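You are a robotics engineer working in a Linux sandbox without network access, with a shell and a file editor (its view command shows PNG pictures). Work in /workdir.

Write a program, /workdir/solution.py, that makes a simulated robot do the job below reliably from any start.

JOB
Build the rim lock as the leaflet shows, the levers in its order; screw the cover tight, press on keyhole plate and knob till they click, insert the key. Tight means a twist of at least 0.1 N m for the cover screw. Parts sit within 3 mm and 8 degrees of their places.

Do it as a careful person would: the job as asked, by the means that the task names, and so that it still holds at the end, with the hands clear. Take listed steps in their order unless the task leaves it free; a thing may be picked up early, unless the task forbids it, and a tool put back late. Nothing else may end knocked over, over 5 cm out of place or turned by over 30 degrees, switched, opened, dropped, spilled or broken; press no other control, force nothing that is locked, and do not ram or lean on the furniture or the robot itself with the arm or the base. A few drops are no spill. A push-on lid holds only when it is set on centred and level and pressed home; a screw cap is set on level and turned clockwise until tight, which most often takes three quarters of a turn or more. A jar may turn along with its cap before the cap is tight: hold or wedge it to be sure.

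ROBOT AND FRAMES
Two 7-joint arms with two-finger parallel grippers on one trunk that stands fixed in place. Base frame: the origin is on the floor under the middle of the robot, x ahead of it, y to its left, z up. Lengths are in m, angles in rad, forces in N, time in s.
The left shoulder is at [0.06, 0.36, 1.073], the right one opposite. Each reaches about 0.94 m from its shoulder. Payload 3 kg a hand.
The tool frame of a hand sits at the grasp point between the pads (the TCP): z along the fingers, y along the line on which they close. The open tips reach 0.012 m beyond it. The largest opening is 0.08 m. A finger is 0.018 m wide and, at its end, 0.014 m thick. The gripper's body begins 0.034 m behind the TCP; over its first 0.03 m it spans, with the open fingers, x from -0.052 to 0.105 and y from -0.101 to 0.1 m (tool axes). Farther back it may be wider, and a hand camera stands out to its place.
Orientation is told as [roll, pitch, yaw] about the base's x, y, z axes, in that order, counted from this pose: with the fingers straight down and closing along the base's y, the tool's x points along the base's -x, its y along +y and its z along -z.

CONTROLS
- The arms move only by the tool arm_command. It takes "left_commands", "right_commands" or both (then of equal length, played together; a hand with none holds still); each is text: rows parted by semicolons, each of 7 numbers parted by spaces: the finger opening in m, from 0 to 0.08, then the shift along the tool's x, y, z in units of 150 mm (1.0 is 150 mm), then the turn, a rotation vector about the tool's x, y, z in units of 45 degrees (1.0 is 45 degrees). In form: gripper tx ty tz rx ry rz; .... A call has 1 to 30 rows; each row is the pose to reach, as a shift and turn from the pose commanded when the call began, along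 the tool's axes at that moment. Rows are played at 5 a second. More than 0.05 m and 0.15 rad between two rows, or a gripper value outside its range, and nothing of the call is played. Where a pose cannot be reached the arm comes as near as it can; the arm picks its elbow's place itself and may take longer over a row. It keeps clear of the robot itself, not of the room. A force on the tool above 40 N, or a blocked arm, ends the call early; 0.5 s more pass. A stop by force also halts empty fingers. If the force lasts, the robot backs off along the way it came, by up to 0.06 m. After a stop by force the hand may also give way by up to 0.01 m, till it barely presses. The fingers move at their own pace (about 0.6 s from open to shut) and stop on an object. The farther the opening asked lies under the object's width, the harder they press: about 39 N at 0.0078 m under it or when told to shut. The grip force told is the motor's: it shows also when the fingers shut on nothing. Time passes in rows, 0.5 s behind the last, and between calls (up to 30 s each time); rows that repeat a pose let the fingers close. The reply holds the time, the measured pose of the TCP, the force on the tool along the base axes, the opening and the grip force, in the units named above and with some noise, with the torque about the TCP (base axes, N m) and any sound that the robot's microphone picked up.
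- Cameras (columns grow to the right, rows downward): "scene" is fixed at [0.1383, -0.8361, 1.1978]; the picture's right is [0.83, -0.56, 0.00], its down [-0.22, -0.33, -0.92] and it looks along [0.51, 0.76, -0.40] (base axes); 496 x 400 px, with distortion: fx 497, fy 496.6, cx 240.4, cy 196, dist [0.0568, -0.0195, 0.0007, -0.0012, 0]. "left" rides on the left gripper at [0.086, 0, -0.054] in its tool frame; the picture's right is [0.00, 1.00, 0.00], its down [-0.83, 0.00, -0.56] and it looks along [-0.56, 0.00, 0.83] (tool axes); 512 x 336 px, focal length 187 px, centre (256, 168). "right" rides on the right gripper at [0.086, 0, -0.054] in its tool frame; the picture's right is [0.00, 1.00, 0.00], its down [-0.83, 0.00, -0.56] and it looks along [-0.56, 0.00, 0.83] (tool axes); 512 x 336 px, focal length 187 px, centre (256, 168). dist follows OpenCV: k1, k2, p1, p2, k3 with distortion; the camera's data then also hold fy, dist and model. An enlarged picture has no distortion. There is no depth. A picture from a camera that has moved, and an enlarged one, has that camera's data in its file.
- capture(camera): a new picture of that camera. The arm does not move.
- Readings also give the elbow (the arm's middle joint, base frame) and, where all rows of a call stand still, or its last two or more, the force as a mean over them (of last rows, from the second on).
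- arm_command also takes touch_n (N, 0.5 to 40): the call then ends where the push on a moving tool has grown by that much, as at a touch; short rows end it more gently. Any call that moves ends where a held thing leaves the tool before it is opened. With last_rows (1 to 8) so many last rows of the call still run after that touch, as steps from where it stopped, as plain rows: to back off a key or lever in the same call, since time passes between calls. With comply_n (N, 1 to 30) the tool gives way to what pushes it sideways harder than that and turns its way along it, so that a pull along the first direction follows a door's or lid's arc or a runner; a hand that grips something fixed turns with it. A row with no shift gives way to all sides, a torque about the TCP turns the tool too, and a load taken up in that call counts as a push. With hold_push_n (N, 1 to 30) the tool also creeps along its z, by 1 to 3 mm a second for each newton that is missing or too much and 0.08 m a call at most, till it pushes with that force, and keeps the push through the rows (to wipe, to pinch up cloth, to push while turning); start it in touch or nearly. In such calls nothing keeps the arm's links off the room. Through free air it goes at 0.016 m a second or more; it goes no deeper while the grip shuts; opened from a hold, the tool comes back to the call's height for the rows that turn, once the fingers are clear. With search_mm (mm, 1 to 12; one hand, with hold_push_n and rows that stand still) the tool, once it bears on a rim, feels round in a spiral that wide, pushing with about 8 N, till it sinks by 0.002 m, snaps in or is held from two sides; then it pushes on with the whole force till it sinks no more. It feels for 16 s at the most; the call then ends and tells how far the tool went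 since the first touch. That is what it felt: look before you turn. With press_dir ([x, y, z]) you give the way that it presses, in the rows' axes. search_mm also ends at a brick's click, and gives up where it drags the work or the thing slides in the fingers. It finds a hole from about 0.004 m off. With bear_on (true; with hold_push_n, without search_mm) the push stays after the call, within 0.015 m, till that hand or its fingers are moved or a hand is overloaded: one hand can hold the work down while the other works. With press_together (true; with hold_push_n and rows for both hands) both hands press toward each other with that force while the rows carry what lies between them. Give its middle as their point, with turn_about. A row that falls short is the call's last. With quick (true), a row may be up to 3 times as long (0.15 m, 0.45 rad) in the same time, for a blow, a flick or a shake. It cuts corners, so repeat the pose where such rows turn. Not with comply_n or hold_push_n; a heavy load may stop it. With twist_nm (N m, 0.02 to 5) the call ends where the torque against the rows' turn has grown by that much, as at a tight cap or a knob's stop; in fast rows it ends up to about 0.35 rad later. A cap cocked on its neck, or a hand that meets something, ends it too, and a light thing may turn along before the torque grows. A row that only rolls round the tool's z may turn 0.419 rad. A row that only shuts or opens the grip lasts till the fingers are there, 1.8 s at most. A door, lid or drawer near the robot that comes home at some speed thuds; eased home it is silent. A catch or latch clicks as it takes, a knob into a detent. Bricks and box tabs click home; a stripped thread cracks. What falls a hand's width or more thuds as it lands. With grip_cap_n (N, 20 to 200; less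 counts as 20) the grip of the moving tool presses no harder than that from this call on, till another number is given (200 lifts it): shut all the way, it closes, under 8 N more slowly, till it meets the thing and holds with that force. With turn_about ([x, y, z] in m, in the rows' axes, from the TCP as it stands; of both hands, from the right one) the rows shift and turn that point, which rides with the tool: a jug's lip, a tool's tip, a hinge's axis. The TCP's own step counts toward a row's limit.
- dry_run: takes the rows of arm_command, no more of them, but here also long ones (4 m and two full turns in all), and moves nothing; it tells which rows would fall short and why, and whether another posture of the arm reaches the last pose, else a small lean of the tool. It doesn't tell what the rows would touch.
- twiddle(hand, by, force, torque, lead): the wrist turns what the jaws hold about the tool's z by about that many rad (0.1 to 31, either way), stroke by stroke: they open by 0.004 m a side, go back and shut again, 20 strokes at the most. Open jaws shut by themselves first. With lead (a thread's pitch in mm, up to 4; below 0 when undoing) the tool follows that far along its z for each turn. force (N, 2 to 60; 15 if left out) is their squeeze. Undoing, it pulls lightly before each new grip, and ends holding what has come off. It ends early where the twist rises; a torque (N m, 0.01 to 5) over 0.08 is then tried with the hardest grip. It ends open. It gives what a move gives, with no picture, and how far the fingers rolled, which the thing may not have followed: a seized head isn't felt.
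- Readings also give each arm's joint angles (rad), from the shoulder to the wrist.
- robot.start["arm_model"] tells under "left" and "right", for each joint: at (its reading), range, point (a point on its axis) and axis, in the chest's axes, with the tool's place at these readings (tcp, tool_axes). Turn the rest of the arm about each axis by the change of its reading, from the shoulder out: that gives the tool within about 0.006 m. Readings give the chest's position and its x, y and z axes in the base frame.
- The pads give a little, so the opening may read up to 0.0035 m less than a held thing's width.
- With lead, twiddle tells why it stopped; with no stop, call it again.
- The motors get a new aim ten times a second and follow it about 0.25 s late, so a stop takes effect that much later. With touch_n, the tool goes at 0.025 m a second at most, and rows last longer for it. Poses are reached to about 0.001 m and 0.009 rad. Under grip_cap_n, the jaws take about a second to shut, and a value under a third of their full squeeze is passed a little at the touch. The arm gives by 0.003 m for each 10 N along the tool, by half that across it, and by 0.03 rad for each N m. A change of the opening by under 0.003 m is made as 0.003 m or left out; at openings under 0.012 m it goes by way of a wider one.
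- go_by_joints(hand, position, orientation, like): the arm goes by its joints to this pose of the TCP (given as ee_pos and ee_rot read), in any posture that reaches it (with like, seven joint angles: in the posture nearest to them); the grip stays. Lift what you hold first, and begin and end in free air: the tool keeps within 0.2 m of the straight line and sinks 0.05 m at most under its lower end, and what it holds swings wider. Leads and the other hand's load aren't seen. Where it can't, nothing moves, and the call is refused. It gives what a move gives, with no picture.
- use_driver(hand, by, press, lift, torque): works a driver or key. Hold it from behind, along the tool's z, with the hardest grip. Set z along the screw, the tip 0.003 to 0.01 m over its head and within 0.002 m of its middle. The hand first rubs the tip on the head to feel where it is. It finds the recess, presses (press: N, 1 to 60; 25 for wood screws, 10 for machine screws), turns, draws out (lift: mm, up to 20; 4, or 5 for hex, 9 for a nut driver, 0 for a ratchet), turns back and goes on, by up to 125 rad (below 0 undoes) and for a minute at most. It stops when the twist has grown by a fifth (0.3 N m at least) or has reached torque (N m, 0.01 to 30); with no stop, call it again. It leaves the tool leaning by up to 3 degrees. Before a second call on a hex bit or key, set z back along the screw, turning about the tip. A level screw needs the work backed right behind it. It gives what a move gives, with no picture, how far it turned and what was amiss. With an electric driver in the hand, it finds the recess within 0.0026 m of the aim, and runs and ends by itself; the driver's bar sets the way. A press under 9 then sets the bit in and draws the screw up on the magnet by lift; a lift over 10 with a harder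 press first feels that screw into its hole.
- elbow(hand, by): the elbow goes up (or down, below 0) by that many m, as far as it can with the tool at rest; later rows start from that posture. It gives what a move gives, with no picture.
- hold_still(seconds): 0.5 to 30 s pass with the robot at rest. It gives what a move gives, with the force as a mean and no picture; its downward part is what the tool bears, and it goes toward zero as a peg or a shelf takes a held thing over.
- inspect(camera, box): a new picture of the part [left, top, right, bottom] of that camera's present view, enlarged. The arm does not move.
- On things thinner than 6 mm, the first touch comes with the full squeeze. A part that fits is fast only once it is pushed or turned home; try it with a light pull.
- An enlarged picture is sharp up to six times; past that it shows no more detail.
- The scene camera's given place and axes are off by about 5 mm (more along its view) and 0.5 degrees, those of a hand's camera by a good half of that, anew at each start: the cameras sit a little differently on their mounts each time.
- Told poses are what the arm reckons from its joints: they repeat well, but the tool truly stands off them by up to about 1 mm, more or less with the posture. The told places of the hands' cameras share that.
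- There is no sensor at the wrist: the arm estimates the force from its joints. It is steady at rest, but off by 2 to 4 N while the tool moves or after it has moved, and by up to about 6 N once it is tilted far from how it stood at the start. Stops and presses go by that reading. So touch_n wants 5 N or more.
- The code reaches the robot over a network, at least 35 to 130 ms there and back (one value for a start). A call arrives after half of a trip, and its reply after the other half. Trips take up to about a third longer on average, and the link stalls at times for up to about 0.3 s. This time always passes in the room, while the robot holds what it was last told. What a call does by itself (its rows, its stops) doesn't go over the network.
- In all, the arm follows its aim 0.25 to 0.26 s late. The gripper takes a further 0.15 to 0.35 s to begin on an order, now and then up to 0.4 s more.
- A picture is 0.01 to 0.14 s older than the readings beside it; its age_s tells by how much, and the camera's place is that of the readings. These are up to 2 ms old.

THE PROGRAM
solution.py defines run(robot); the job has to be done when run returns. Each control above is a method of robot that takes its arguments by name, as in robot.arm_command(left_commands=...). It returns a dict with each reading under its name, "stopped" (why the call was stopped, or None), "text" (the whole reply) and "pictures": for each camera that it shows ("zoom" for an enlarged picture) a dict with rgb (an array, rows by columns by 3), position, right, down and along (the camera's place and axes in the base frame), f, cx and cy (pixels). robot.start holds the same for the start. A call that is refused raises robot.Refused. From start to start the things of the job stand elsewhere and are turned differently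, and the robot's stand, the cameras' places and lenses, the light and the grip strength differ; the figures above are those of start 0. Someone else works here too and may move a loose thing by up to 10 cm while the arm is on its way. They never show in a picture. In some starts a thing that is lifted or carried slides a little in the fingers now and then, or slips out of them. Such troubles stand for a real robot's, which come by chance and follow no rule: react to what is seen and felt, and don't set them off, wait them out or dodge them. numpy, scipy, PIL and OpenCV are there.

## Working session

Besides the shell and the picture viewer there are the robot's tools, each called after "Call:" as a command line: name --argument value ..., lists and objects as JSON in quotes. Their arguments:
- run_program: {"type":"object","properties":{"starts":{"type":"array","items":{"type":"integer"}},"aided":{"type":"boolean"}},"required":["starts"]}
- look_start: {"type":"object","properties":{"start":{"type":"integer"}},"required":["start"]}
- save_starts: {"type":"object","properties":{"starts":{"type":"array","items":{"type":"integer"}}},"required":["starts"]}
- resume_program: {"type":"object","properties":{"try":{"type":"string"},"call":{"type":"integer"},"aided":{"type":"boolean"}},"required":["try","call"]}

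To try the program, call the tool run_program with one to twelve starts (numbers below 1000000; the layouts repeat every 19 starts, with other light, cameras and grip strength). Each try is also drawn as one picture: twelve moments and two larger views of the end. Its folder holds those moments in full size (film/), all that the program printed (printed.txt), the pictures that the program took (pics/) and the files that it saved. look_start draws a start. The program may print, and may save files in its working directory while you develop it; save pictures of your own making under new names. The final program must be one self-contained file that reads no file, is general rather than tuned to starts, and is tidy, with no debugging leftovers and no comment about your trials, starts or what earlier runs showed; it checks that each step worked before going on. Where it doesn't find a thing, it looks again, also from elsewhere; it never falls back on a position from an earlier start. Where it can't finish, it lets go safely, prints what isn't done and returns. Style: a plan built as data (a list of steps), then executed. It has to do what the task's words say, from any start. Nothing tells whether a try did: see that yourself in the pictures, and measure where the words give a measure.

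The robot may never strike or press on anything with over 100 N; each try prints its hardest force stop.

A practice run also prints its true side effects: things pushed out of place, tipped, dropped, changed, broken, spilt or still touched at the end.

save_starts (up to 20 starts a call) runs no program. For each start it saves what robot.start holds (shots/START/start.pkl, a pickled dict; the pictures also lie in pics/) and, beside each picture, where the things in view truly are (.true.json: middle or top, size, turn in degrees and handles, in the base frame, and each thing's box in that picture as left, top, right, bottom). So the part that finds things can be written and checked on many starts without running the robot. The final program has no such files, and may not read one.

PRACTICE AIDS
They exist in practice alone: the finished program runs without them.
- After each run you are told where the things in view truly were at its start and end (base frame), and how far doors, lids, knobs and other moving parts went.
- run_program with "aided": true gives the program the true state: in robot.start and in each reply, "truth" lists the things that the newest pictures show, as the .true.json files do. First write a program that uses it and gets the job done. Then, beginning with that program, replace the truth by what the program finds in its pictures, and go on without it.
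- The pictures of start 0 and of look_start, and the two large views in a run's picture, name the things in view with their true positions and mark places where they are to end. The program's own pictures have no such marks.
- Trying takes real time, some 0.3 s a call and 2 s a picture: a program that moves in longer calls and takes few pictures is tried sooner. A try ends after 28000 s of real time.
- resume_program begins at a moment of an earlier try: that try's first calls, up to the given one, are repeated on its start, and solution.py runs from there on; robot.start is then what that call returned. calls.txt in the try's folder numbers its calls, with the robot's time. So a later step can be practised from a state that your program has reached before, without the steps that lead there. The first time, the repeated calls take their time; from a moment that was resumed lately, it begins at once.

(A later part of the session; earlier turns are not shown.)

```bash
cd /workdir; cat src/g_locksmith.py src/h_plan.py
```

```text
from f_lookout import *

# ----------------------------------------------------------------------------
# The skills
# ----------------------------------------------------------------------------


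@dataclass
class Seat:
    """Where a part belongs in the case.

    It has to be lined up from `entry` mm above, and is home when it bears less than `slack` mm
    above. `mates` are points of fitted parts, as (name, point), that it follows. A part that
    would hide the case is held `aside` by that many mm for the cameras.
    """
    pose: np.ndarray
    entry: float
    slack: float = 3.0
    mates: tuple = ()
    aside: float = 0.0
    snaps: bool = False


class Locksmith:
    """The left hand brings the parts from its side and watches; the right one builds."""

    TRIES, CRUISE = 7, TABLE + 110
    COMFORT, MOST_SLIDE = 780.0, 44.0
    FAR_POINTS = {"rack": (-26, 44, 0), "case": (26, 54, 0)}
    NUDGES = np.vstack([np.zeros((2, 2)), arc(0, 0, 1.0, count=4)])
    PRESS, TORQUE, TIGHT = 32.0, 0.2, 0.13

    def __init__(self, robot):
        self.robot, self.bench = robot, Bench()
        self.left, self.right = Arm(robot, "left"), Arm(robot, "right")
        self.lookout = Lookout(self.bench, (self.left, self.right))
        self.seats, self.lever_order, self.clicked = {}, None, set()
        self.holder = self.held = self.grasp = None
        self.headroom = 9.0

    def attempt(self, step):
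        """Does a step, going at it afresh after each setback; tells whether it is done."""
        missing = None
        for count in range(self.TRIES):
            try:
                if missing:
                    self.find(missing, count)
                step.skill(self, *step.arguments)
                return True
            except (Setback, self.robot.Refused) as setback:
                print(f"{step.label}: {setback}")
                missing = getattr(setback, "missing", None)
        return False

    def stand_back(self):
        """Puts down what is held and takes both hands clear of the work."""
        for action in (self.put_back, lambda: self.park(self.left), lambda: self.park(self.right)):
            try:
                action()
            except (Setback, self.robot.Refused) as setback:
                print(f"while standing back: {setback}")

    # -- getting about

    def carry(self, arm, *targets, **options):
        """Moves an arm; a part that it holds goes along."""
        done = arm.move(*targets, **options)
        self.note_hold()
        return done

    def note_hold(self):
        """Notes where the held part is, or about where it has fallen."""
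        if not self.held:
            return
        name, arm, grasp = self.held, self.holder, self.grasp
        place = arm.pose @ inverse(grasp.tool)
        if arm.width > 1.5 and "left the tool" not in arm.text:
            self.bench.loose[name] = place
            return
        self.holder = self.held = None
        fall = Relief(self.bench.bodies(name), 0.5).clearance(apply(place, KINDS[name].shape.points))
        self.bench.loose[name] = next((end for end in (grasp.source, grasp.target) if apart(end, place) < 8),
                                      lifted(place, -fall))
        raise Setback(f"the {name} slipped out of the {arm.side} hand")

    def travel(self, arm, goal, opening=None):
        """Goes to the goal over all that is in the way, and feels its way down among the things.

        A part is carried no higher than needed. The fingers take the opening before they come down.
        """
        points = np.vstack([finger_points(arm.width)[::6], PALM_SKIN[::3]])
        start, height, without = arm.aim, max(arm.aim[2, 3], goal[2, 3]), []
        if arm is self.holder:
            points = np.vstack([points, apply(inverse(self.grasp.tool), KINDS[self.held].shape.points[::3])])
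            without = [self.held]
        elif apart(start, goal) > 40:
            height = max(height, self.CRUISE)
        relief = Relief(self.bench.bodies(*without), 8.0)
        ends = [lifted(end, height - end[2, 3]) for end in (start, goal)]
        path = [ends[0], *arm.way(*ends, 6.0, 3.0)]
        rise = max(0.0, self.headroom - min(relief.clearance(apply(tool, points)) for tool in path))
        first, last = (arm.within_reach(lifted(end, rise)) for end in ends)
        over = lifted(goal, np.clip(self.CRUISE - goal[2, 3], 0, last[2, 3] - goal[2, 3]))
        free = self.carry(arm, first, first, last, last, over)
        if free and opening is not None:
            arm.set_opening(opening)
        if free and over[2, 3] > goal[2, 3] + 0.1:
            free = self.carry(arm, goal, step=5, touch_n=12)
        if not free:
            self.headroom = min(self.headroom + 15, 54)
            raise Setback(f"the {arm.side} arm was stopped on its way")

    def park(self, arm):
        goal = flat(620, 330 * arm.sign, 930) @ DOWN
        if np.abs(arm.aim - goal).max() > 3:
            self.travel(arm, goal)

    def give_way(self, arm, place, distance):
        if apart(arm.aim, place) < distance:
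            self.park(arm)

    def watch(self, place):
        """Puts the left camera where it sees this place from the side, under the right hand."""
        goal = flat(*place[:2, 3], 850, -50) @ shift(x=-240) @ turn("y", -20) @ DOWN
        if np.abs(self.left.aim - goal).max() > 15:
            self.travel(self.left, goal)
        self.left.set_opening(80)

    # -- finding things

    def take_stock(self):
        for arm in (self.left, self.right):
            arm.opening = 80.0
            arm.move(lifted(arm.aim, max(0, 1040 - arm.aim[2, 3])), flat(680, 235 * arm.sign, 1040) @ DOWN)
        for arm in (self.left, self.right):
            viewpoints = [flat(x, y * arm.sign, z, yaw * arm.sign) @ DOWN for x, y, z, yaw in
                          ((680, 235, 1040, 0), (700, 300, 1000, -35), (720, 200, 1060, 25), (620, 260, 960, 0))]
            if not any(arm.move(viewpoint) and arm.calibrate() for viewpoint in viewpoints):
                raise Setback(f"the {arm.side} camera does not show its fingers clearly")
            if not any(arm.move(viewpoint) and self.lookout.survey(arm) for viewpoint in viewpoints):
                raise Setback(f"not all parts were found on the {arm.side}")

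    def read_leaflet(self):
        arm = self.right
        self.left.move(flat(620, 330, 1000) @ DOWN)
        for x, y, z, pitch in ((720, -70, 1090, 30), (740, 0, 1060, 40), (740, -180, 1040, 40)):
            arm.move(flat(x, y, z) @ turn("y", -pitch) @ DOWN)
            self.lever_order = self.lookout.read_leaflet(arm)
            if self.lever_order:
                return
        raise Setback("the leaflet could not be read")

    def find(self, name, count):
        """Searches round a thing's last known place from two sides; the higher the count, the wider."""
        self.put_back()
        last = pose(apply(self.bench.pose(name), KINDS[name].shape.middle))
        x, y = last[:2, 3]
        arm, other = (self.left, self.right) if y > 60 else (self.right, self.left)
        self.park(other)
        reach = 100 + 20 * count + 0.7 * KINDS[name].shape.radius
        area = (max(x - reach, 540), min(x + reach, 990), y - reach, y + reach)
        heading = np.degrees(np.arctan2(*((x, y) - arm.shoulder[:2])[::-1])) + (15 if count % 2 else -15)
        pictures = []
        for swing in (30, -30) if count % 2 else (-30, 30):
            viewpoint = flat(x, y, TABLE + 70 + reach, heading + swing) @ shift(x=70 - reach) @ DOWN
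            self.travel(arm, arm.within_reach(viewpoint), 80)
            pictures.append(self.lookout.overview(arm, area))
        carrier = self.bench.carrier_of(name)
        if carrier:
            before = self.bench.pose(name)
            if self.lookout.spot(pictures, carrier, area) and apart(before, self.bench.pose(name)) > 5:
                return
        if not self.lookout.spot(pictures, name, area):
            raise Setback(f"the {name} was not found", name)

    # -- taking and leaving things

    def approach(self, arm, name, choose):
        """Comes over a thing and looks at it; gives the grasp chosen for where it lies now."""
        grasp = choose()
        for _ in range(3):
            if grasp is None:
                raise Setback(f"no way to take the {name}", name)
            over = lifted(grasp.source @ grasp.tool, 30)
            self.travel(arm, over, max(grasp.opening, 30))
            self.lookout.check(arm, name)
            grasp = choose()
            if grasp and np.abs(to_vector(inverse(over) @ grasp.source @ grasp.tool)[3:]).max() < 0.2:
                return grasp
        raise Setback(f"the {name} does not lie still")

    def take(self, arm, name, choose):
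        grasp = self.approach(arm, name, choose)
        tool = grasp.source @ grasp.tool
        arm.opening = grasp.opening
        arm.move(lifted(tool, 30), lifted(tool, 14))
        arm.lower(14 + grasp.grip.sink)
        if arm.pose[2, 3] > tool[2, 3] + 2:
            arm.move(lifted(tool, 30))
            raise Setback(f"the fingers met something on their way to the {name}", name)
        arm.set_opening(0)
        if abs(arm.width - grasp.grip.width) > 3.5:
            arm.set_opening(grasp.opening)
            arm.move(lifted(tool, 30))
            raise Setback(f"the fingers did not shut on the {name}", name)
        self.holder, self.held, self.grasp = arm, name, grasp
        grasp.tool = inverse(grasp.source) @ lifted(tool, arm.pose[2, 3] - tool[2, 3])

    def let_go(self, gap):
        """Takes the push off the held part, opens by the gap and rises."""
        arm = self.holder
        self.note_hold()
        self.holder = self.held = None
        if np.linalg.norm((arm.pose - arm.aim)[:3, 3]) > 1.5:
            arm.play([pose(arm.pose[:3, 3], arm.aim[:3, :3])])
        arm.set_opening(arm.width + gap)
        arm.move(lifted(arm.aim, 30), step=8)

    def lay_down(self, place, gap):
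        arm, name, tool = self.holder, self.held, place @ self.grasp.tool
        self.travel(arm, lifted(tool, 8))
        arm.lower(8.5)
        if arm.pose[2, 3] > tool[2, 3] + 6.5:
            self.carry(arm, lifted(arm.aim, 10))
            raise Setback(f"the {name} met something as it was laid down")
        self.let_go(gap)
        self.bench.loose[name] = place

    def put_back(self):
        if self.held:
            self.park(self.left if self.holder is self.right else self.right)
            self.lay_down(self.grasp.source, self.grasp.opening - self.grasp.grip.width)

    def slide(self, arm, name, distance):
        """Draws a thing toward the arm along the table."""
        self.take(arm, name, lambda: Planner(self.bench, name).slide(arm, distance))
        grasp = self.grasp
        arm.move(grasp.target @ inverse(grasp.source) @ arm.aim, step=4)
        self.bench.put(name, arm.pose @ inverse(grasp.tool))
        self.let_go(6)

    def draw_near(self, name):
        """Slides the rack or the case till its farthest place is in easy reach of the right hand."""
        distance = apart(self.bench.pose(name) @ pose(self.FAR_POINTS[name]), pose(self.right.shoulder))
        if distance > self.COMFORT + 8:
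            self.park(self.left)
            self.slide(self.right, name, min(distance - self.COMFORT, self.MOST_SLIDE))

    def fetch(self, name):
        """Gets a part into the right hand, by way of the left one where that is plainer."""
        def direct():
            return next(Planner(self.bench, name).grasps(self.right, self.bench.pose(name), self.target_of(name)), None)

        def by_left():
            return Planner(self.bench, name).hand_over(self.left, self.right, self.bench.pose(name), self.target_of(name))

        plainest = next(Planner(self.bench, name).grasps(self.right, None, self.target_of(name)), None)
        if plainest is None:
            self.draw_near("case")
            raise Setback(f"no way to put the {name} in its place", "case")
        grasp = direct()
        if grasp is None and self.bench.carrier_of(name) == "rack":
            self.draw_near("rack")
        elif grasp is None or grasp.lean() > plainest.lean() + 4 and by_left():
            self.park(self.right)
            if KINDS[name].handles and by_left() is None:
                self.slide(self.left, name, 70)
            self.take(self.left, name, by_left)
            self.lay_down(self.grasp.target, 8)
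        self.give_way(self.left, self.bench.pose(name), 300)
        self.take(self.right, name, direct)

    # -- building

    def target_of(self, name):
        """A part's seat in the base frame, moved as far as its mates sit off their own seats."""
        seat, change = self.seats[name], np.eye(4)
        if seat.mates:
            planned = np.array([apply(self.seats[mate].pose, point) for mate, point in seat.mates])
            actual = np.array([apply(self.bench.built[mate], point) for mate, point in seat.mates])
            a, b = ((points - points.mean(0)) @ (1, 1j, 0) for points in (planned, actual))
            angle = wrap(np.degrees(np.angle(np.vdot(a, b))), 90)
            change = shift(*actual.mean(0)[:2]) @ turn("z", angle) @ shift(*-planned.mean(0)[:2])
        return self.bench.pose("case") @ change @ seat.pose

    def aim_for(self, name):
        """The tool's pose with the held part in its seat."""
        return KINDS[name].nearest(self.target_of(name), self.grasp.target) @ self.grasp.tool

    def hover_for(self, name):
        seat, home = self.seats[name], self.aim_for(name)
        return pose(-seat.aside * upright(home)[:3, 0]) @ lifted(home, seat.entry + 4)

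    def note_built(self, name, place):
        """Notes a part's measured place in the case, level and at its seat's height."""
        place = inverse(self.bench.pose("case")) @ place @ shift(z=KINDS[name].height())
        self.bench.loose.pop(name, None)
        self.bench.built[name] = flat(*place[:2, 3], self.seats[name].pose[2, 3], yaw_of(place))

    def line_up(self, name):
        """Brings the held part over its seat, by what both cameras see of it and of the lock."""
        arm, corners = self.right, KINDS[name].shape.corners
        for _ in range(3):
            views = self.lookout.view_lock((arm, self.left), apply(self.bench.pose(name), corners))
            fit = self.lookout.in_hand(views, name, arm.pose, self.grasp)
            if fit.share < self.lookout.SEEN:
                self.put_back()
                raise Setback(f"the {name} was not in the hand as it was taken")
            self.grasp.tool = inverse(fit.pose) @ arm.pose
            self.note_hold()
            for mate in {mate for mate, _ in self.seats[name].mates}:
                seen = self.lookout.in_lock(views, mate, self.bench.pose(mate), 0.3)
                if seen.share > self.lookout.SEEN:
                    self.note_built(mate, seen.pose)
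            goal, points = self.hover_for(name), apply(fit.pose, corners)
            if np.linalg.norm(apply(goal @ inverse(arm.pose), points) - points, axis=1).max() < 4:
                return
            self.carry(arm, goal)

    def insert(self, name):
        """Lowers the held part into its seat; where it bears too early, looks and tries again."""
        arm, seat = self.right, self.seats[name]
        self.give_way(self.left, self.target_of(name), 210)
        self.travel(arm, self.hover_for(name))
        self.watch(self.target_of(name))
        for nudge in self.NUDGES:
            self.line_up(name)
            home = shift(*nudge) @ self.aim_for(name)
            if apart(arm.aim, home) > 8:
                self.carry(arm, lifted(home, seat.entry + 4), step=15)
            arm.settle(lifted(home, seat.entry + 1), 0.25)
            arm.lower(seat.entry + 3)
            self.note_hold()
            if arm.pose[2, 3] < home[2, 3] + seat.slack:
                return
            above = lifted(arm.aim, home[2, 3] + seat.entry + 4 - arm.aim[2, 3])
            self.carry(arm, above, above, self.hover_for(name), step=8)
            if not Planner(self.bench, name).has_room(arm, home, [arm.width], Planner.TIGHT):
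                break
        self.put_back()
        raise Setback(f"the {name} did not go into its place")

    def look_at(self, place, points):
        """Both hands' views of these points at a place in the lock."""
        arm = self.right
        if np.linalg.norm((arm.aim - place)[:3, 3]) > 125:
            self.give_way(self.left, place, 210)
            self.travel(arm, flat(*place[:2, 3], TABLE + 120) @ DOWN)
        self.watch(place)
        return self.lookout.view_lock((arm, self.left), points)

    def sits(self, name):
        """Measures a part that should be in its seat, and notes where it is."""
        kind, place = KINDS[name], self.bench.pose(name)
        self.bench.built[name] = self.seats[name].pose
        try:
            views = self.look_at(place, apply(place, kind.shape.corners))
        finally:
            del self.bench.built[name]
        seat = kind.nearest(self.bench.pose("case") @ self.seats[name].pose, place)
        fit = self.lookout.in_lock(views, name, seat, 1.0)
        if fit.share < self.lookout.SEEN:
            raise Setback(f"the {name} does not show in its place", name)
        middle = pose(kind.shape.middle)
        error = to_vector(inverse(kind.nearest(seat, fit.pose) @ middle) @ fit.pose @ middle)
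        self.bench.loose[name] = fit.pose
        return np.linalg.norm(error[:3]) < 2.7 and np.degrees(np.linalg.norm(error[3:])) < 7

    def seated_tool(self, name):
        """The tool's pose with the held part exactly in its seat, whatever its mates do."""
        seat = self.bench.pose("case") @ self.seats[name].pose
        return KINDS[name].nearest(seat, self.bench.pose(name)) @ self.grasp.tool

    def straighten(self, name):
        """Shifts a part that has clicked home to the middle of its play, without lifting it."""
        arm = self.right
        self.take(arm, name, lambda: next(Planner(self.bench, name).grasps(arm, self.bench.pose(name), None), None))
        arm.move(shift(*(self.seated_tool(name) - arm.pose)[:2, 3]) @ arm.aim, step=1)

    def fit(self, name, seat):
        """Puts a part into the case, unless it has fallen into its seat by itself."""
        self.seats[name], arm = seat, self.right
        if self.held and self.holder is not arm:
            self.put_back()
        if not self.held:
            if np.linalg.norm((self.bench.pose(name) - self.target_of(name))[:3, 3]) < 5 and self.sits(name):
                return self.note_built(name, self.bench.pose(name))
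            (self.straighten if name in self.clicked else self.fetch)(name)
        if name not in self.clicked:
            clicks = arm.clicks
            self.insert(name)
            if seat.snaps and arm.clicks == clicks:
                arm.press(self.seated_tool(name), self.PRESS)
            if seat.snaps and arm.clicks > clicks:
                self.clicked.add(name)
        self.let_go(Planner.RELEASE)
        if not self.sits(name):
            raise Setback(f"the {name} does not sit right")
        self.note_built(name, self.bench.pose(name))

    def fit_lever(self, level, seat):
        self.fit(self.lever_order[level], seat)

    def stand_over(self, name, tips):
        """The handiest upright pose of the right hand over a fitted part, its tips at this height in the case."""
        place = self.bench.pose("case") @ shift(*self.bench.built[name][:2, 3], tips + TIP_REACH)
        tools = [place @ turn("z", yaw) @ DOWN for yaw in range(0, 360, 15)]
        relief = Relief(self.bench.bodies(name), 1.5)
        roomy = [tool for tool in tools if relief.clearance(apply(tool, finger_points(19))) > 0.2]
        return min(roomy or tools, key=self.right.strain)

    def press_home(self, name):
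        """Presses on a part with shut fingers till it clicks, unless it has done so already."""
        if name in self.clicked:
            return
        arm, clicks = self.right, self.right.clicks
        top = self.bench.built[name][2, 3] + KINDS[name].height()
        self.travel(arm, self.stand_over(name, top + 30), 30)
        self.lookout.view_lock([arm], apply(self.bench.pose(name), KINDS[name].shape.corners))
        over = self.stand_over(name, top + 12)
        self.travel(arm, over, 0)
        arm.lower(14)
        arm.press(over, self.PRESS)
        arm.move(lifted(arm.aim, 30), step=8)
        if arm.clicks == clicks:
            raise Setback(f"the {name} did not click")
        self.clicked.add(name)

    def screw_gap(self, name):
        """How far a screw's head stands above the cover."""
        place, seat = self.bench.pose(name), self.bench.built[name]
        views = self.look_at(place, apply(place, SCREW.shape.corners))
        fit = self.lookout.in_lock(views, name, self.bench.pose("case") @ shift(*seat[:2, 3], 19.5), 0.9, 4.5)
        if fit.share < self.lookout.SEEN:
            self.bench.loose[name] = self.bench.pose("case") @ self.bench.built.pop(name)
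            raise Setback(f"the {name} does not show in its place", name)
        seat = self.bench.built[name] = shift(*seat[:2, 3], (inverse(self.bench.pose("case")) @ fit.pose)[2, 3])
        return seat[2, 3] + 11 - LID

    def tighten(self, name):
        """Turns a screw down with the fingers till its head is on the cover and it is tight."""
        arm = self.right
        if name not in self.bench.built:
            self.fit(name, self.seats[name])
        for _ in range(6):
            tool = self.stand_over(name, LID)
            self.travel(arm, lifted(tool, 14), 19)
            arm.lower(17, 5)
            if arm.pose[2, 3] > tool[2, 3] + 2.5:
                arm.move(lifted(tool, 30), step=8)
                self.screw_gap(name)
                continue
            arm.move(lifted(arm.pose, 0.6))
            twist = arm.twiddle(4.9, self.TORQUE)
            arm.move(lifted(arm.aim, 30), step=8)
            if self.screw_gap(name) < 0.35 and twist >= self.TIGHT:
                return
        raise Setback(f"the {name} did not get tight")
from g_locksmith import *

# ----------------------------------------------------------------------------
# The plan
# ----------------------------------------------------------------------------


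class Step:
    def __init__(self, label, skill, *arguments):
        self.label, self.skill, self.arguments = label, skill, arguments


def fitting(name, *seat, **options):
    return Step(f"fit the {name}", Locksmith.fit, name, Seat(*seat, **options))


def on(name, *points):
    return tuple((name, point) for point in points)


PLAN = [
    Step("find the parts", Locksmith.take_stock),
    Step("read the leaflet", Locksmith.read_leaflet),
    Step("draw the rack into reach", Locksmith.draw_near, "rack"),
    Step("draw the case into reach", Locksmith.draw_near, "case"),
    fitting("follower", flat(*HUB, FLOOR), 13),
    fitting("latch", flat(0.2, 22, FLOOR), 22),
    fitting("snib", flat(26, 54.5, FLOOR), 22),
    fitting("spring", flat(-28, 22, FLOOR), 10, slack=2.0),
    fitting("bolt", flat(0.2, -14, FLOOR), 28),
    fitting("link", flat(-28.9, 22, 11), 10, mates=on("follower", (0, -16, 17)) + on("latch", (-8, 0, 17))),
    *(Step(f"fit lever {level + 1}", Locksmith.fit_lever, level, Seat(flat(*PIVOT, 6 + 3 * level), 25 - 3 * level))
      for level in range(len(LEVERS))),
    fitting("cover", flat(0, 0, RIM), 7, slack=2.4, aside=45),
    fitting("first screw", flat(*SCREW_POSTS[0], 22.5), 5, slack=2.5),
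    Step("tighten the first screw", Locksmith.tighten, "first screw"),
    fitting("second screw", flat(*SCREW_POSTS[1], 22.5), 5, slack=2.5),
    Step("tighten the second screw", Locksmith.tighten, "second screw"),
    fitting("spindle", flat(*HUB, FLOOR), 25, slack=5, mates=on("follower", (-4, 0, 0), (4, 0, 0))),
    fitting("keyhole plate", flat(*KEYWAY, LID), 4.5, slack=2.4, snaps=True,
            mates=on("cover", (1, -38, 0), (19, -38, 0))),
    Step("press the keyhole plate till it clicks", Locksmith.press_home, "keyhole plate"),
    fitting("rose", flat(*HUB, LID), 27, mates=on("spindle", (0, 0, 50))),
    fitting("key", flat(*KEYWAY, 0), 34, slack=5, mates=on("keyhole plate", (0, 0, 6))),
    fitting("knob", flat(*HUB, 36), 18, slack=6, snaps=True, mates=on("spindle", (-4, 0, 50), (4, 0, 50))),
    Step("press the knob till it clicks", Locksmith.press_home, "knob"),
]


def run(robot):
    locksmith, steps = Locksmith(robot), list(PLAN)
    while steps and locksmith.attempt(steps[0]):
        steps.pop(0)
    locksmith.stand_back()
    print("Not done: " + "; ".join(step.label for step in steps) if steps else "The rim lock is built.")
```

```bash
cd /workdir; cat build.py dev.py w/x_dev.py; cat w/st.py; cat w/ev.sh w/lg.sh; ls; ls w
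```

```text
#!/usr/bin/env python3
"""usage: build.py [extra dev files...]  -> solution.py"""
import sys,glob,re
out=[]
for f in sorted(glob.glob('/workdir/src/[a-z]_*.py'))+sys.argv[1:]:
    s=open(f).read()
    s=re.sub(r'^from [a-z]_\w+ import \*\n','',s,flags=re.M)
    out.append(s.strip('\n')+'\n')
open('/workdir/solution.py','w').write('\n\n'.join(out))
compile(open('/workdir/solution.py').read(),'solution.py','exec')
print(sum(o.count('\n') for o in out),'lines')
#!/usr/bin/env python3
"""usage: dev.py STOP [try step] [extra.py]: builds a dev solution.py; prints the call to resume at"""
import sys,pickle,zlib,base64,subprocess,glob
a=sys.argv[1:]; sk=[x[5:] for x in a if x.startswith('skip=')]; a=[x for x in a if not x.startswith('skip=')]; SK=[i for r in (sk[0].split(',') if sk else []) for i in range(int(r.split('-')[0]),int(r.split('-')[-1])+1)]; extra=[x for x in a if x.endswith('.py')]; a=[x for x in a if x not in extra]; st=''
if len(a)>1:
    raw=open(glob.glob(f'/workdir/runs/{a[1]}*')[0]+'/state%02d.pkl'%int(a[2]),'rb').read(); st=base64.b64encode(zlib.compress(raw)).decode(); print('resume',glob.glob(f'/workdir/runs/{a[1]}*')[0].split('/')[-1],'call',pickle.loads(raw)['n'])
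open('/workdir/w/x_cfg.py','w').write(f'STOP={a[0]}\nSKIP={SK}\nKEEP=True\nSTATE="{st}"\n')
subprocess.run(['python3','/workdir/build.py','/workdir/w/x_cfg.py','/workdir/w/x_dev.py',*extra])
import pickle,time,base64,zlib,re,sys
np.set_printoptions(suppress=True,linewidth=200,precision=2)
LOG=open('log.txt','w'); T0=time.time(); SPENT={}
_print=print
def log(*a): _print(*a,file=LOG,flush=True)
TN={'case':'rim lock case','bolt':'dead bolt','latch':'bevelled latch','follower':'brass follower','cover':'black lock cover','rose':'brass rose','spring':'latch spring','link':'copper link','snib':'snib slide','spindle':'square spindle','key':'long door key'}
class Counting:
    def __init__(s,r,n): s.r,s.n,s.start,s.truth,s.t=r,n,r.start,{},0; s.Refused=r.Refused
    def __getattr__(s,k):
        f=getattr(s.r,k)
        def g(**kw):
            t0=time.time(); o=f(**kw); s.n+=1; SPENT[k]=SPENT.get(k,0)+time.time()-t0
            tr=o.get('truth') or []
            for t in (tr.get('things',[]) if isinstance(tr,dict) else tr):
                p=s.truth.get(t['name']); s.truth[t['name']]=t
                if p is None or np.abs(np.subtract(p['centre'],t['centre'])).max()>.0025 or abs(wrap(p['yaw']-t['yaw']))>3 or abs(p['tilt']-t['tilt'])>3: log('    TRUE',t['name'],np.array(t['centre'])*1e3,t['yaw'],t['tilt'])
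            if k not in('inspect','capture'):
                h='left' if 'left_commands' in kw or kw.get('hand')=='left' else 'right'; s.t=o.get('t',0)
                extra=[l for l in o['text'].split('\n') if not re.match(r'(t:|(left|right)_(ee|wrist|moment|grip|grasp|joint|elbow)|chest|\w+ joints allow)',l)]
                log('  #%d %s %s rows=%d %s p=%s w=%.1f F=%s t=%.0f %s'%(s.n,k[:7],h[0],kw.get(h+'_commands','').count(';')+1,{a:b for a,b in kw.items() if 'commands' not in a} or '',np.array(o[h+'_ee_pos'])*1e3,o[h+'_gripper_width']*1e3,np.array(o[h+'_wrist_force']).round(1),s.t,' | '.join(extra)[:400]))
                if k=='twiddle': log('   stopped=',o['stopped'],[q for q in o if not q.startswith(('left_','right_'))],o['right_moment'])
            return o
        return g
NF=[0]; _bf=best_fit
def kname(s): return next((n for n,k in KINDS.items() if k.shape is s),'closed' if s is CLOSED_CASE.shape else 'PALM' if s is PALM else 'FINGER')
def best_fit(pictures,shape,guesses,doubt,**o):
    f=_bf(pictures,shape,guesses,doubt,**o); name=kname(shape).split()[-1]; NF[0]+=1
    d=to_vector(inverse(guesses[0])@f.pose); who=sys._getframe(1).f_code.co_name
    if who=='follow': who=sys._getframe(2).f_code.co_name
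    if who=='in_lock': who=sys._getframe(3).f_code.co_name
    log('  fit%d %s %s p=%s yaw %.1f tilt %.1f share %.2f n %d d0=%s %s'%(NF[0],who,name,f.pose[:3,3],yaw_of(f.pose),tilt_of(f.pose),f.share,f.count,d[:3],np.degrees(d[3:])))
    if KEEP and (who!='view_lock' or f.share<.6): pickle.dump(dict(name=name,pics=[dict(rgb=cv2.imencode('.jpg',p.rgb,[1,95,cv2.IMWRITE_JPEG_SAMPLING_FACTOR,cv2.IMWRITE_JPEG_SAMPLING_FACTOR_444])[1],f=p.focal,c=p.centre,camera=p.camera,blockers=[(kname(s),T) for s,T in p.blockers]) for p in pictures],guesses=guesses,doubt=doubt,o=o,pose=f.pose),open('fit%03d.pkl'%NF[0],'wb'))
    return f
def snapshot(w,i):
    st=dict(i=i,n=w.robot.n,loose=w.bench.loose,built=w.bench.built,order=w.lever_order,tints=w.lookout.tints,clicked=w.clicked,arms=[{k:getattr(a,k) for k in('aim','opening','correction','offset')} for a in(w.left,w.right)])
    pickle.dump(st,open('state%02d.pkl'%i,'wb'))
def restore(w,st):
    fix=lambda D:{k:from_vector(to_vector(v)) for k,v in D.items()}
    w.bench.loose.update(fix(st['loose'])); w.bench.built.update(fix(st['built'])); w.lever_order=st['order']; w.lookout.tints=st.get('tints',{}); w.clicked=st.get('clicked',set())
    w.right.read(w.robot.hold_still(seconds=0.5)); o=w.robot.hold_still(seconds=0.5)
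    for a,d in zip((w.left,w.right),st['arms']): a.__dict__.update(d); a.read(o); np.abs(a.aim-a.pose).max()>2 and (print("REPLAY OFF",(a.aim-a.pose)[:3,3]),setattr(a,'aim',a.pose))
    for s in PLAN:
        if s.skill is Locksmith.fit: w.seats[s.arguments[0]]=s.arguments[1]
        if s.skill is Locksmith.fit_lever and w.lever_order: w.seats[w.lever_order[s.arguments[0]]]=s.arguments[1]
def print(*a): _print(*a); log('PRINT',*a)
def run(robot):
    st=pickle.loads(zlib.decompress(base64.b64decode(STATE))) if STATE else None
    w=Locksmith(Counting(robot,st['n'] if st else 0))
    if st: restore(w,st)
    log('BEGIN',time.strftime('%H:%M:%S')); fails=0
    for i in range(st['i'] if st else 0,min(STOP,len(PLAN))):
        if i in SKIP: continue
        log('STEP',i,PLAN[i].label,'real',round(time.time()-T0),'cpu',round(time.process_time()),{k:round(v) for k,v in SPENT.items()})
        try: ok=w.attempt(PLAN[i])
        except Exception: import traceback; print('CRASH',traceback.format_exc()[-500:]); ok=False
        if not ok:
            print('FAILED',i); fails+=1
            if i<2 or fails>1: break
            try: w.put_back()
            except Setback as e: print(e)
        snapshot(w,i+1)
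    if 'after' in globals(): after(w)
    w.stand_back(); log('END',time.strftime('%H:%M:%S'),{k:round(v) for k,v in SPENT.items()})
    _print('end',time.strftime('%H:%M'),round(time.time()-T0),'s')
from dev import *
class FR: start={f'{s}_{k}':v for s in('left','right') for k,v in dict(ee_rot=[0,0,0],ee_pos=[.6,0,1],gripper_width=.08,wrist_force=[0,0,0]).items()}; Refused=RuntimeError
def state(r,i):
    st=pickle.load(open(rundir(r)+'/state%02d.pkl'%i,'rb')); w=Locksmith(FR); w.bench.loose.update(st['loose']); w.bench.built.update(st['built']); w.lever_order=st['order']; w.lookout.tints=st['tints']
    for s in PLAN:
        if s.skill is Locksmith.fit: w.seats[s.arguments[0]]=s.arguments[1]
        if s.skill is Locksmith.fit_lever and w.lever_order: w.seats[w.lever_order[s.arguments[0]]]=s.arguments[1]
    return w
def top(b,k=0.75,extra=(),label=''):
    r=Relief(b.bodies()+list(extra),0.0); h=r.heights[int(80/r.cell):int(530/r.cell),int(170/r.cell):int(1200/r.cell)]*r.STEP
    im=cv2.applyColorMap(np.clip(np.sqrt(h)*28,0,255).astype(np.uint8),cv2.COLORMAP_TURBO)[::-1,::-1]
    im=cv2.resize(im,None,fx=k*r.cell,fy=k*r.cell,interpolation=cv2.INTER_AREA); cv2.putText(im,label,(4,16),0,.55,(255,255,255),1); return im
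if __name__=='__main__':
    T=[top(state(a.split(':')[0],int(a.split(':')[1])).bench,label=a) for a in sys.argv[1:]]
    show(pad([pad(T[i:i+2],1) for i in range(0,len(T),2)],0),1560)
#!/bin/bash
# usage: ev.sh try from [to]: events only
W=${W:-150} /workdir/w/lg.sh $1 $2 $3 | sed -E 's/ (left|right)_mean force: \[[^]]*\]( \|)?//g; s/ real [0-9]+ cpu.*//' | grep -v -E '^ #[0-9]+ [lr] r[0-9]+ p=[^=]*w=[^=]*F=[^=]*t=[0-9]+ ?(left_mean.*|right_mean.*)?$' | awk '!/ (view_lock|spot) /{print; next} {for(i=1;i<NF;i++) if($i=="share"){ if(($2=="spot"&&$(i+1)>0.33)||($2=="view_lock"&&$(i+1)<0.5)) print}}' | grep -v -E "${X:-^$}"
#!/bin/bash
# usage: lg.sh try from_step [to_step]: compact log
awk -v a=$2 -v b=${3:-$2} '/^STEP/{on=($2>=a&&$2<=b)} on' /workdir/runs/$1*/log.txt | sed -E "s/arm_com //; s/ +/ /g; s/\[ /[/g; s/ \]/]/g; s/\{'touch_n': ([0-9]+)(.0)?\}/T\1/; s/stopped in row ([0-9]+) \((\w+) hand\): the force on the tool changed by as much as was asked[^|]*/TOUCH@\1/; s/rows=/r/" | sed -E "s/ (left|right)_mean force: \[[^]]*\]( \|)?//g" | sed -E "s/ ?stops so far: [0-9]+, the hardest at [0-9]+ N( \|)?//" | cut -c1-${W:-170}
build.py
dev.py
pics
runs
shots
solution.py
src
start0
w
big.py
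case.pkl
dev.py
ev.sh
explore_007.py
fing.pkl
fits.py
geo_old.py
leafposes.pkl
lg.sh
lib0.py
m_case.py
m_case0.py
m_fing.py
m_left.png
m_left.py
m_right.png
m_right.py
m_scene.png
mod.py
montage.py
ortho.py
refit.py
reg.py
src_v1
src_v2
st.py
t1.py
t_find.py
t_fit.py
t_helix.py
t_knob.py
t_leaf.py
t_leafpose.py
t_palm.py
t_plan.py
t_prof.py
t_spr.py
t_spring.py
t_spring2.py
t_spring3.py
t_spring4.py
t_sweep.py
tune.py
v.png
v2.png
x_cfg.py
x_dev.py
x_fine.py
x_late.py
x_palm.py
x_screw.py
x_survey.py
x_t1.py
```

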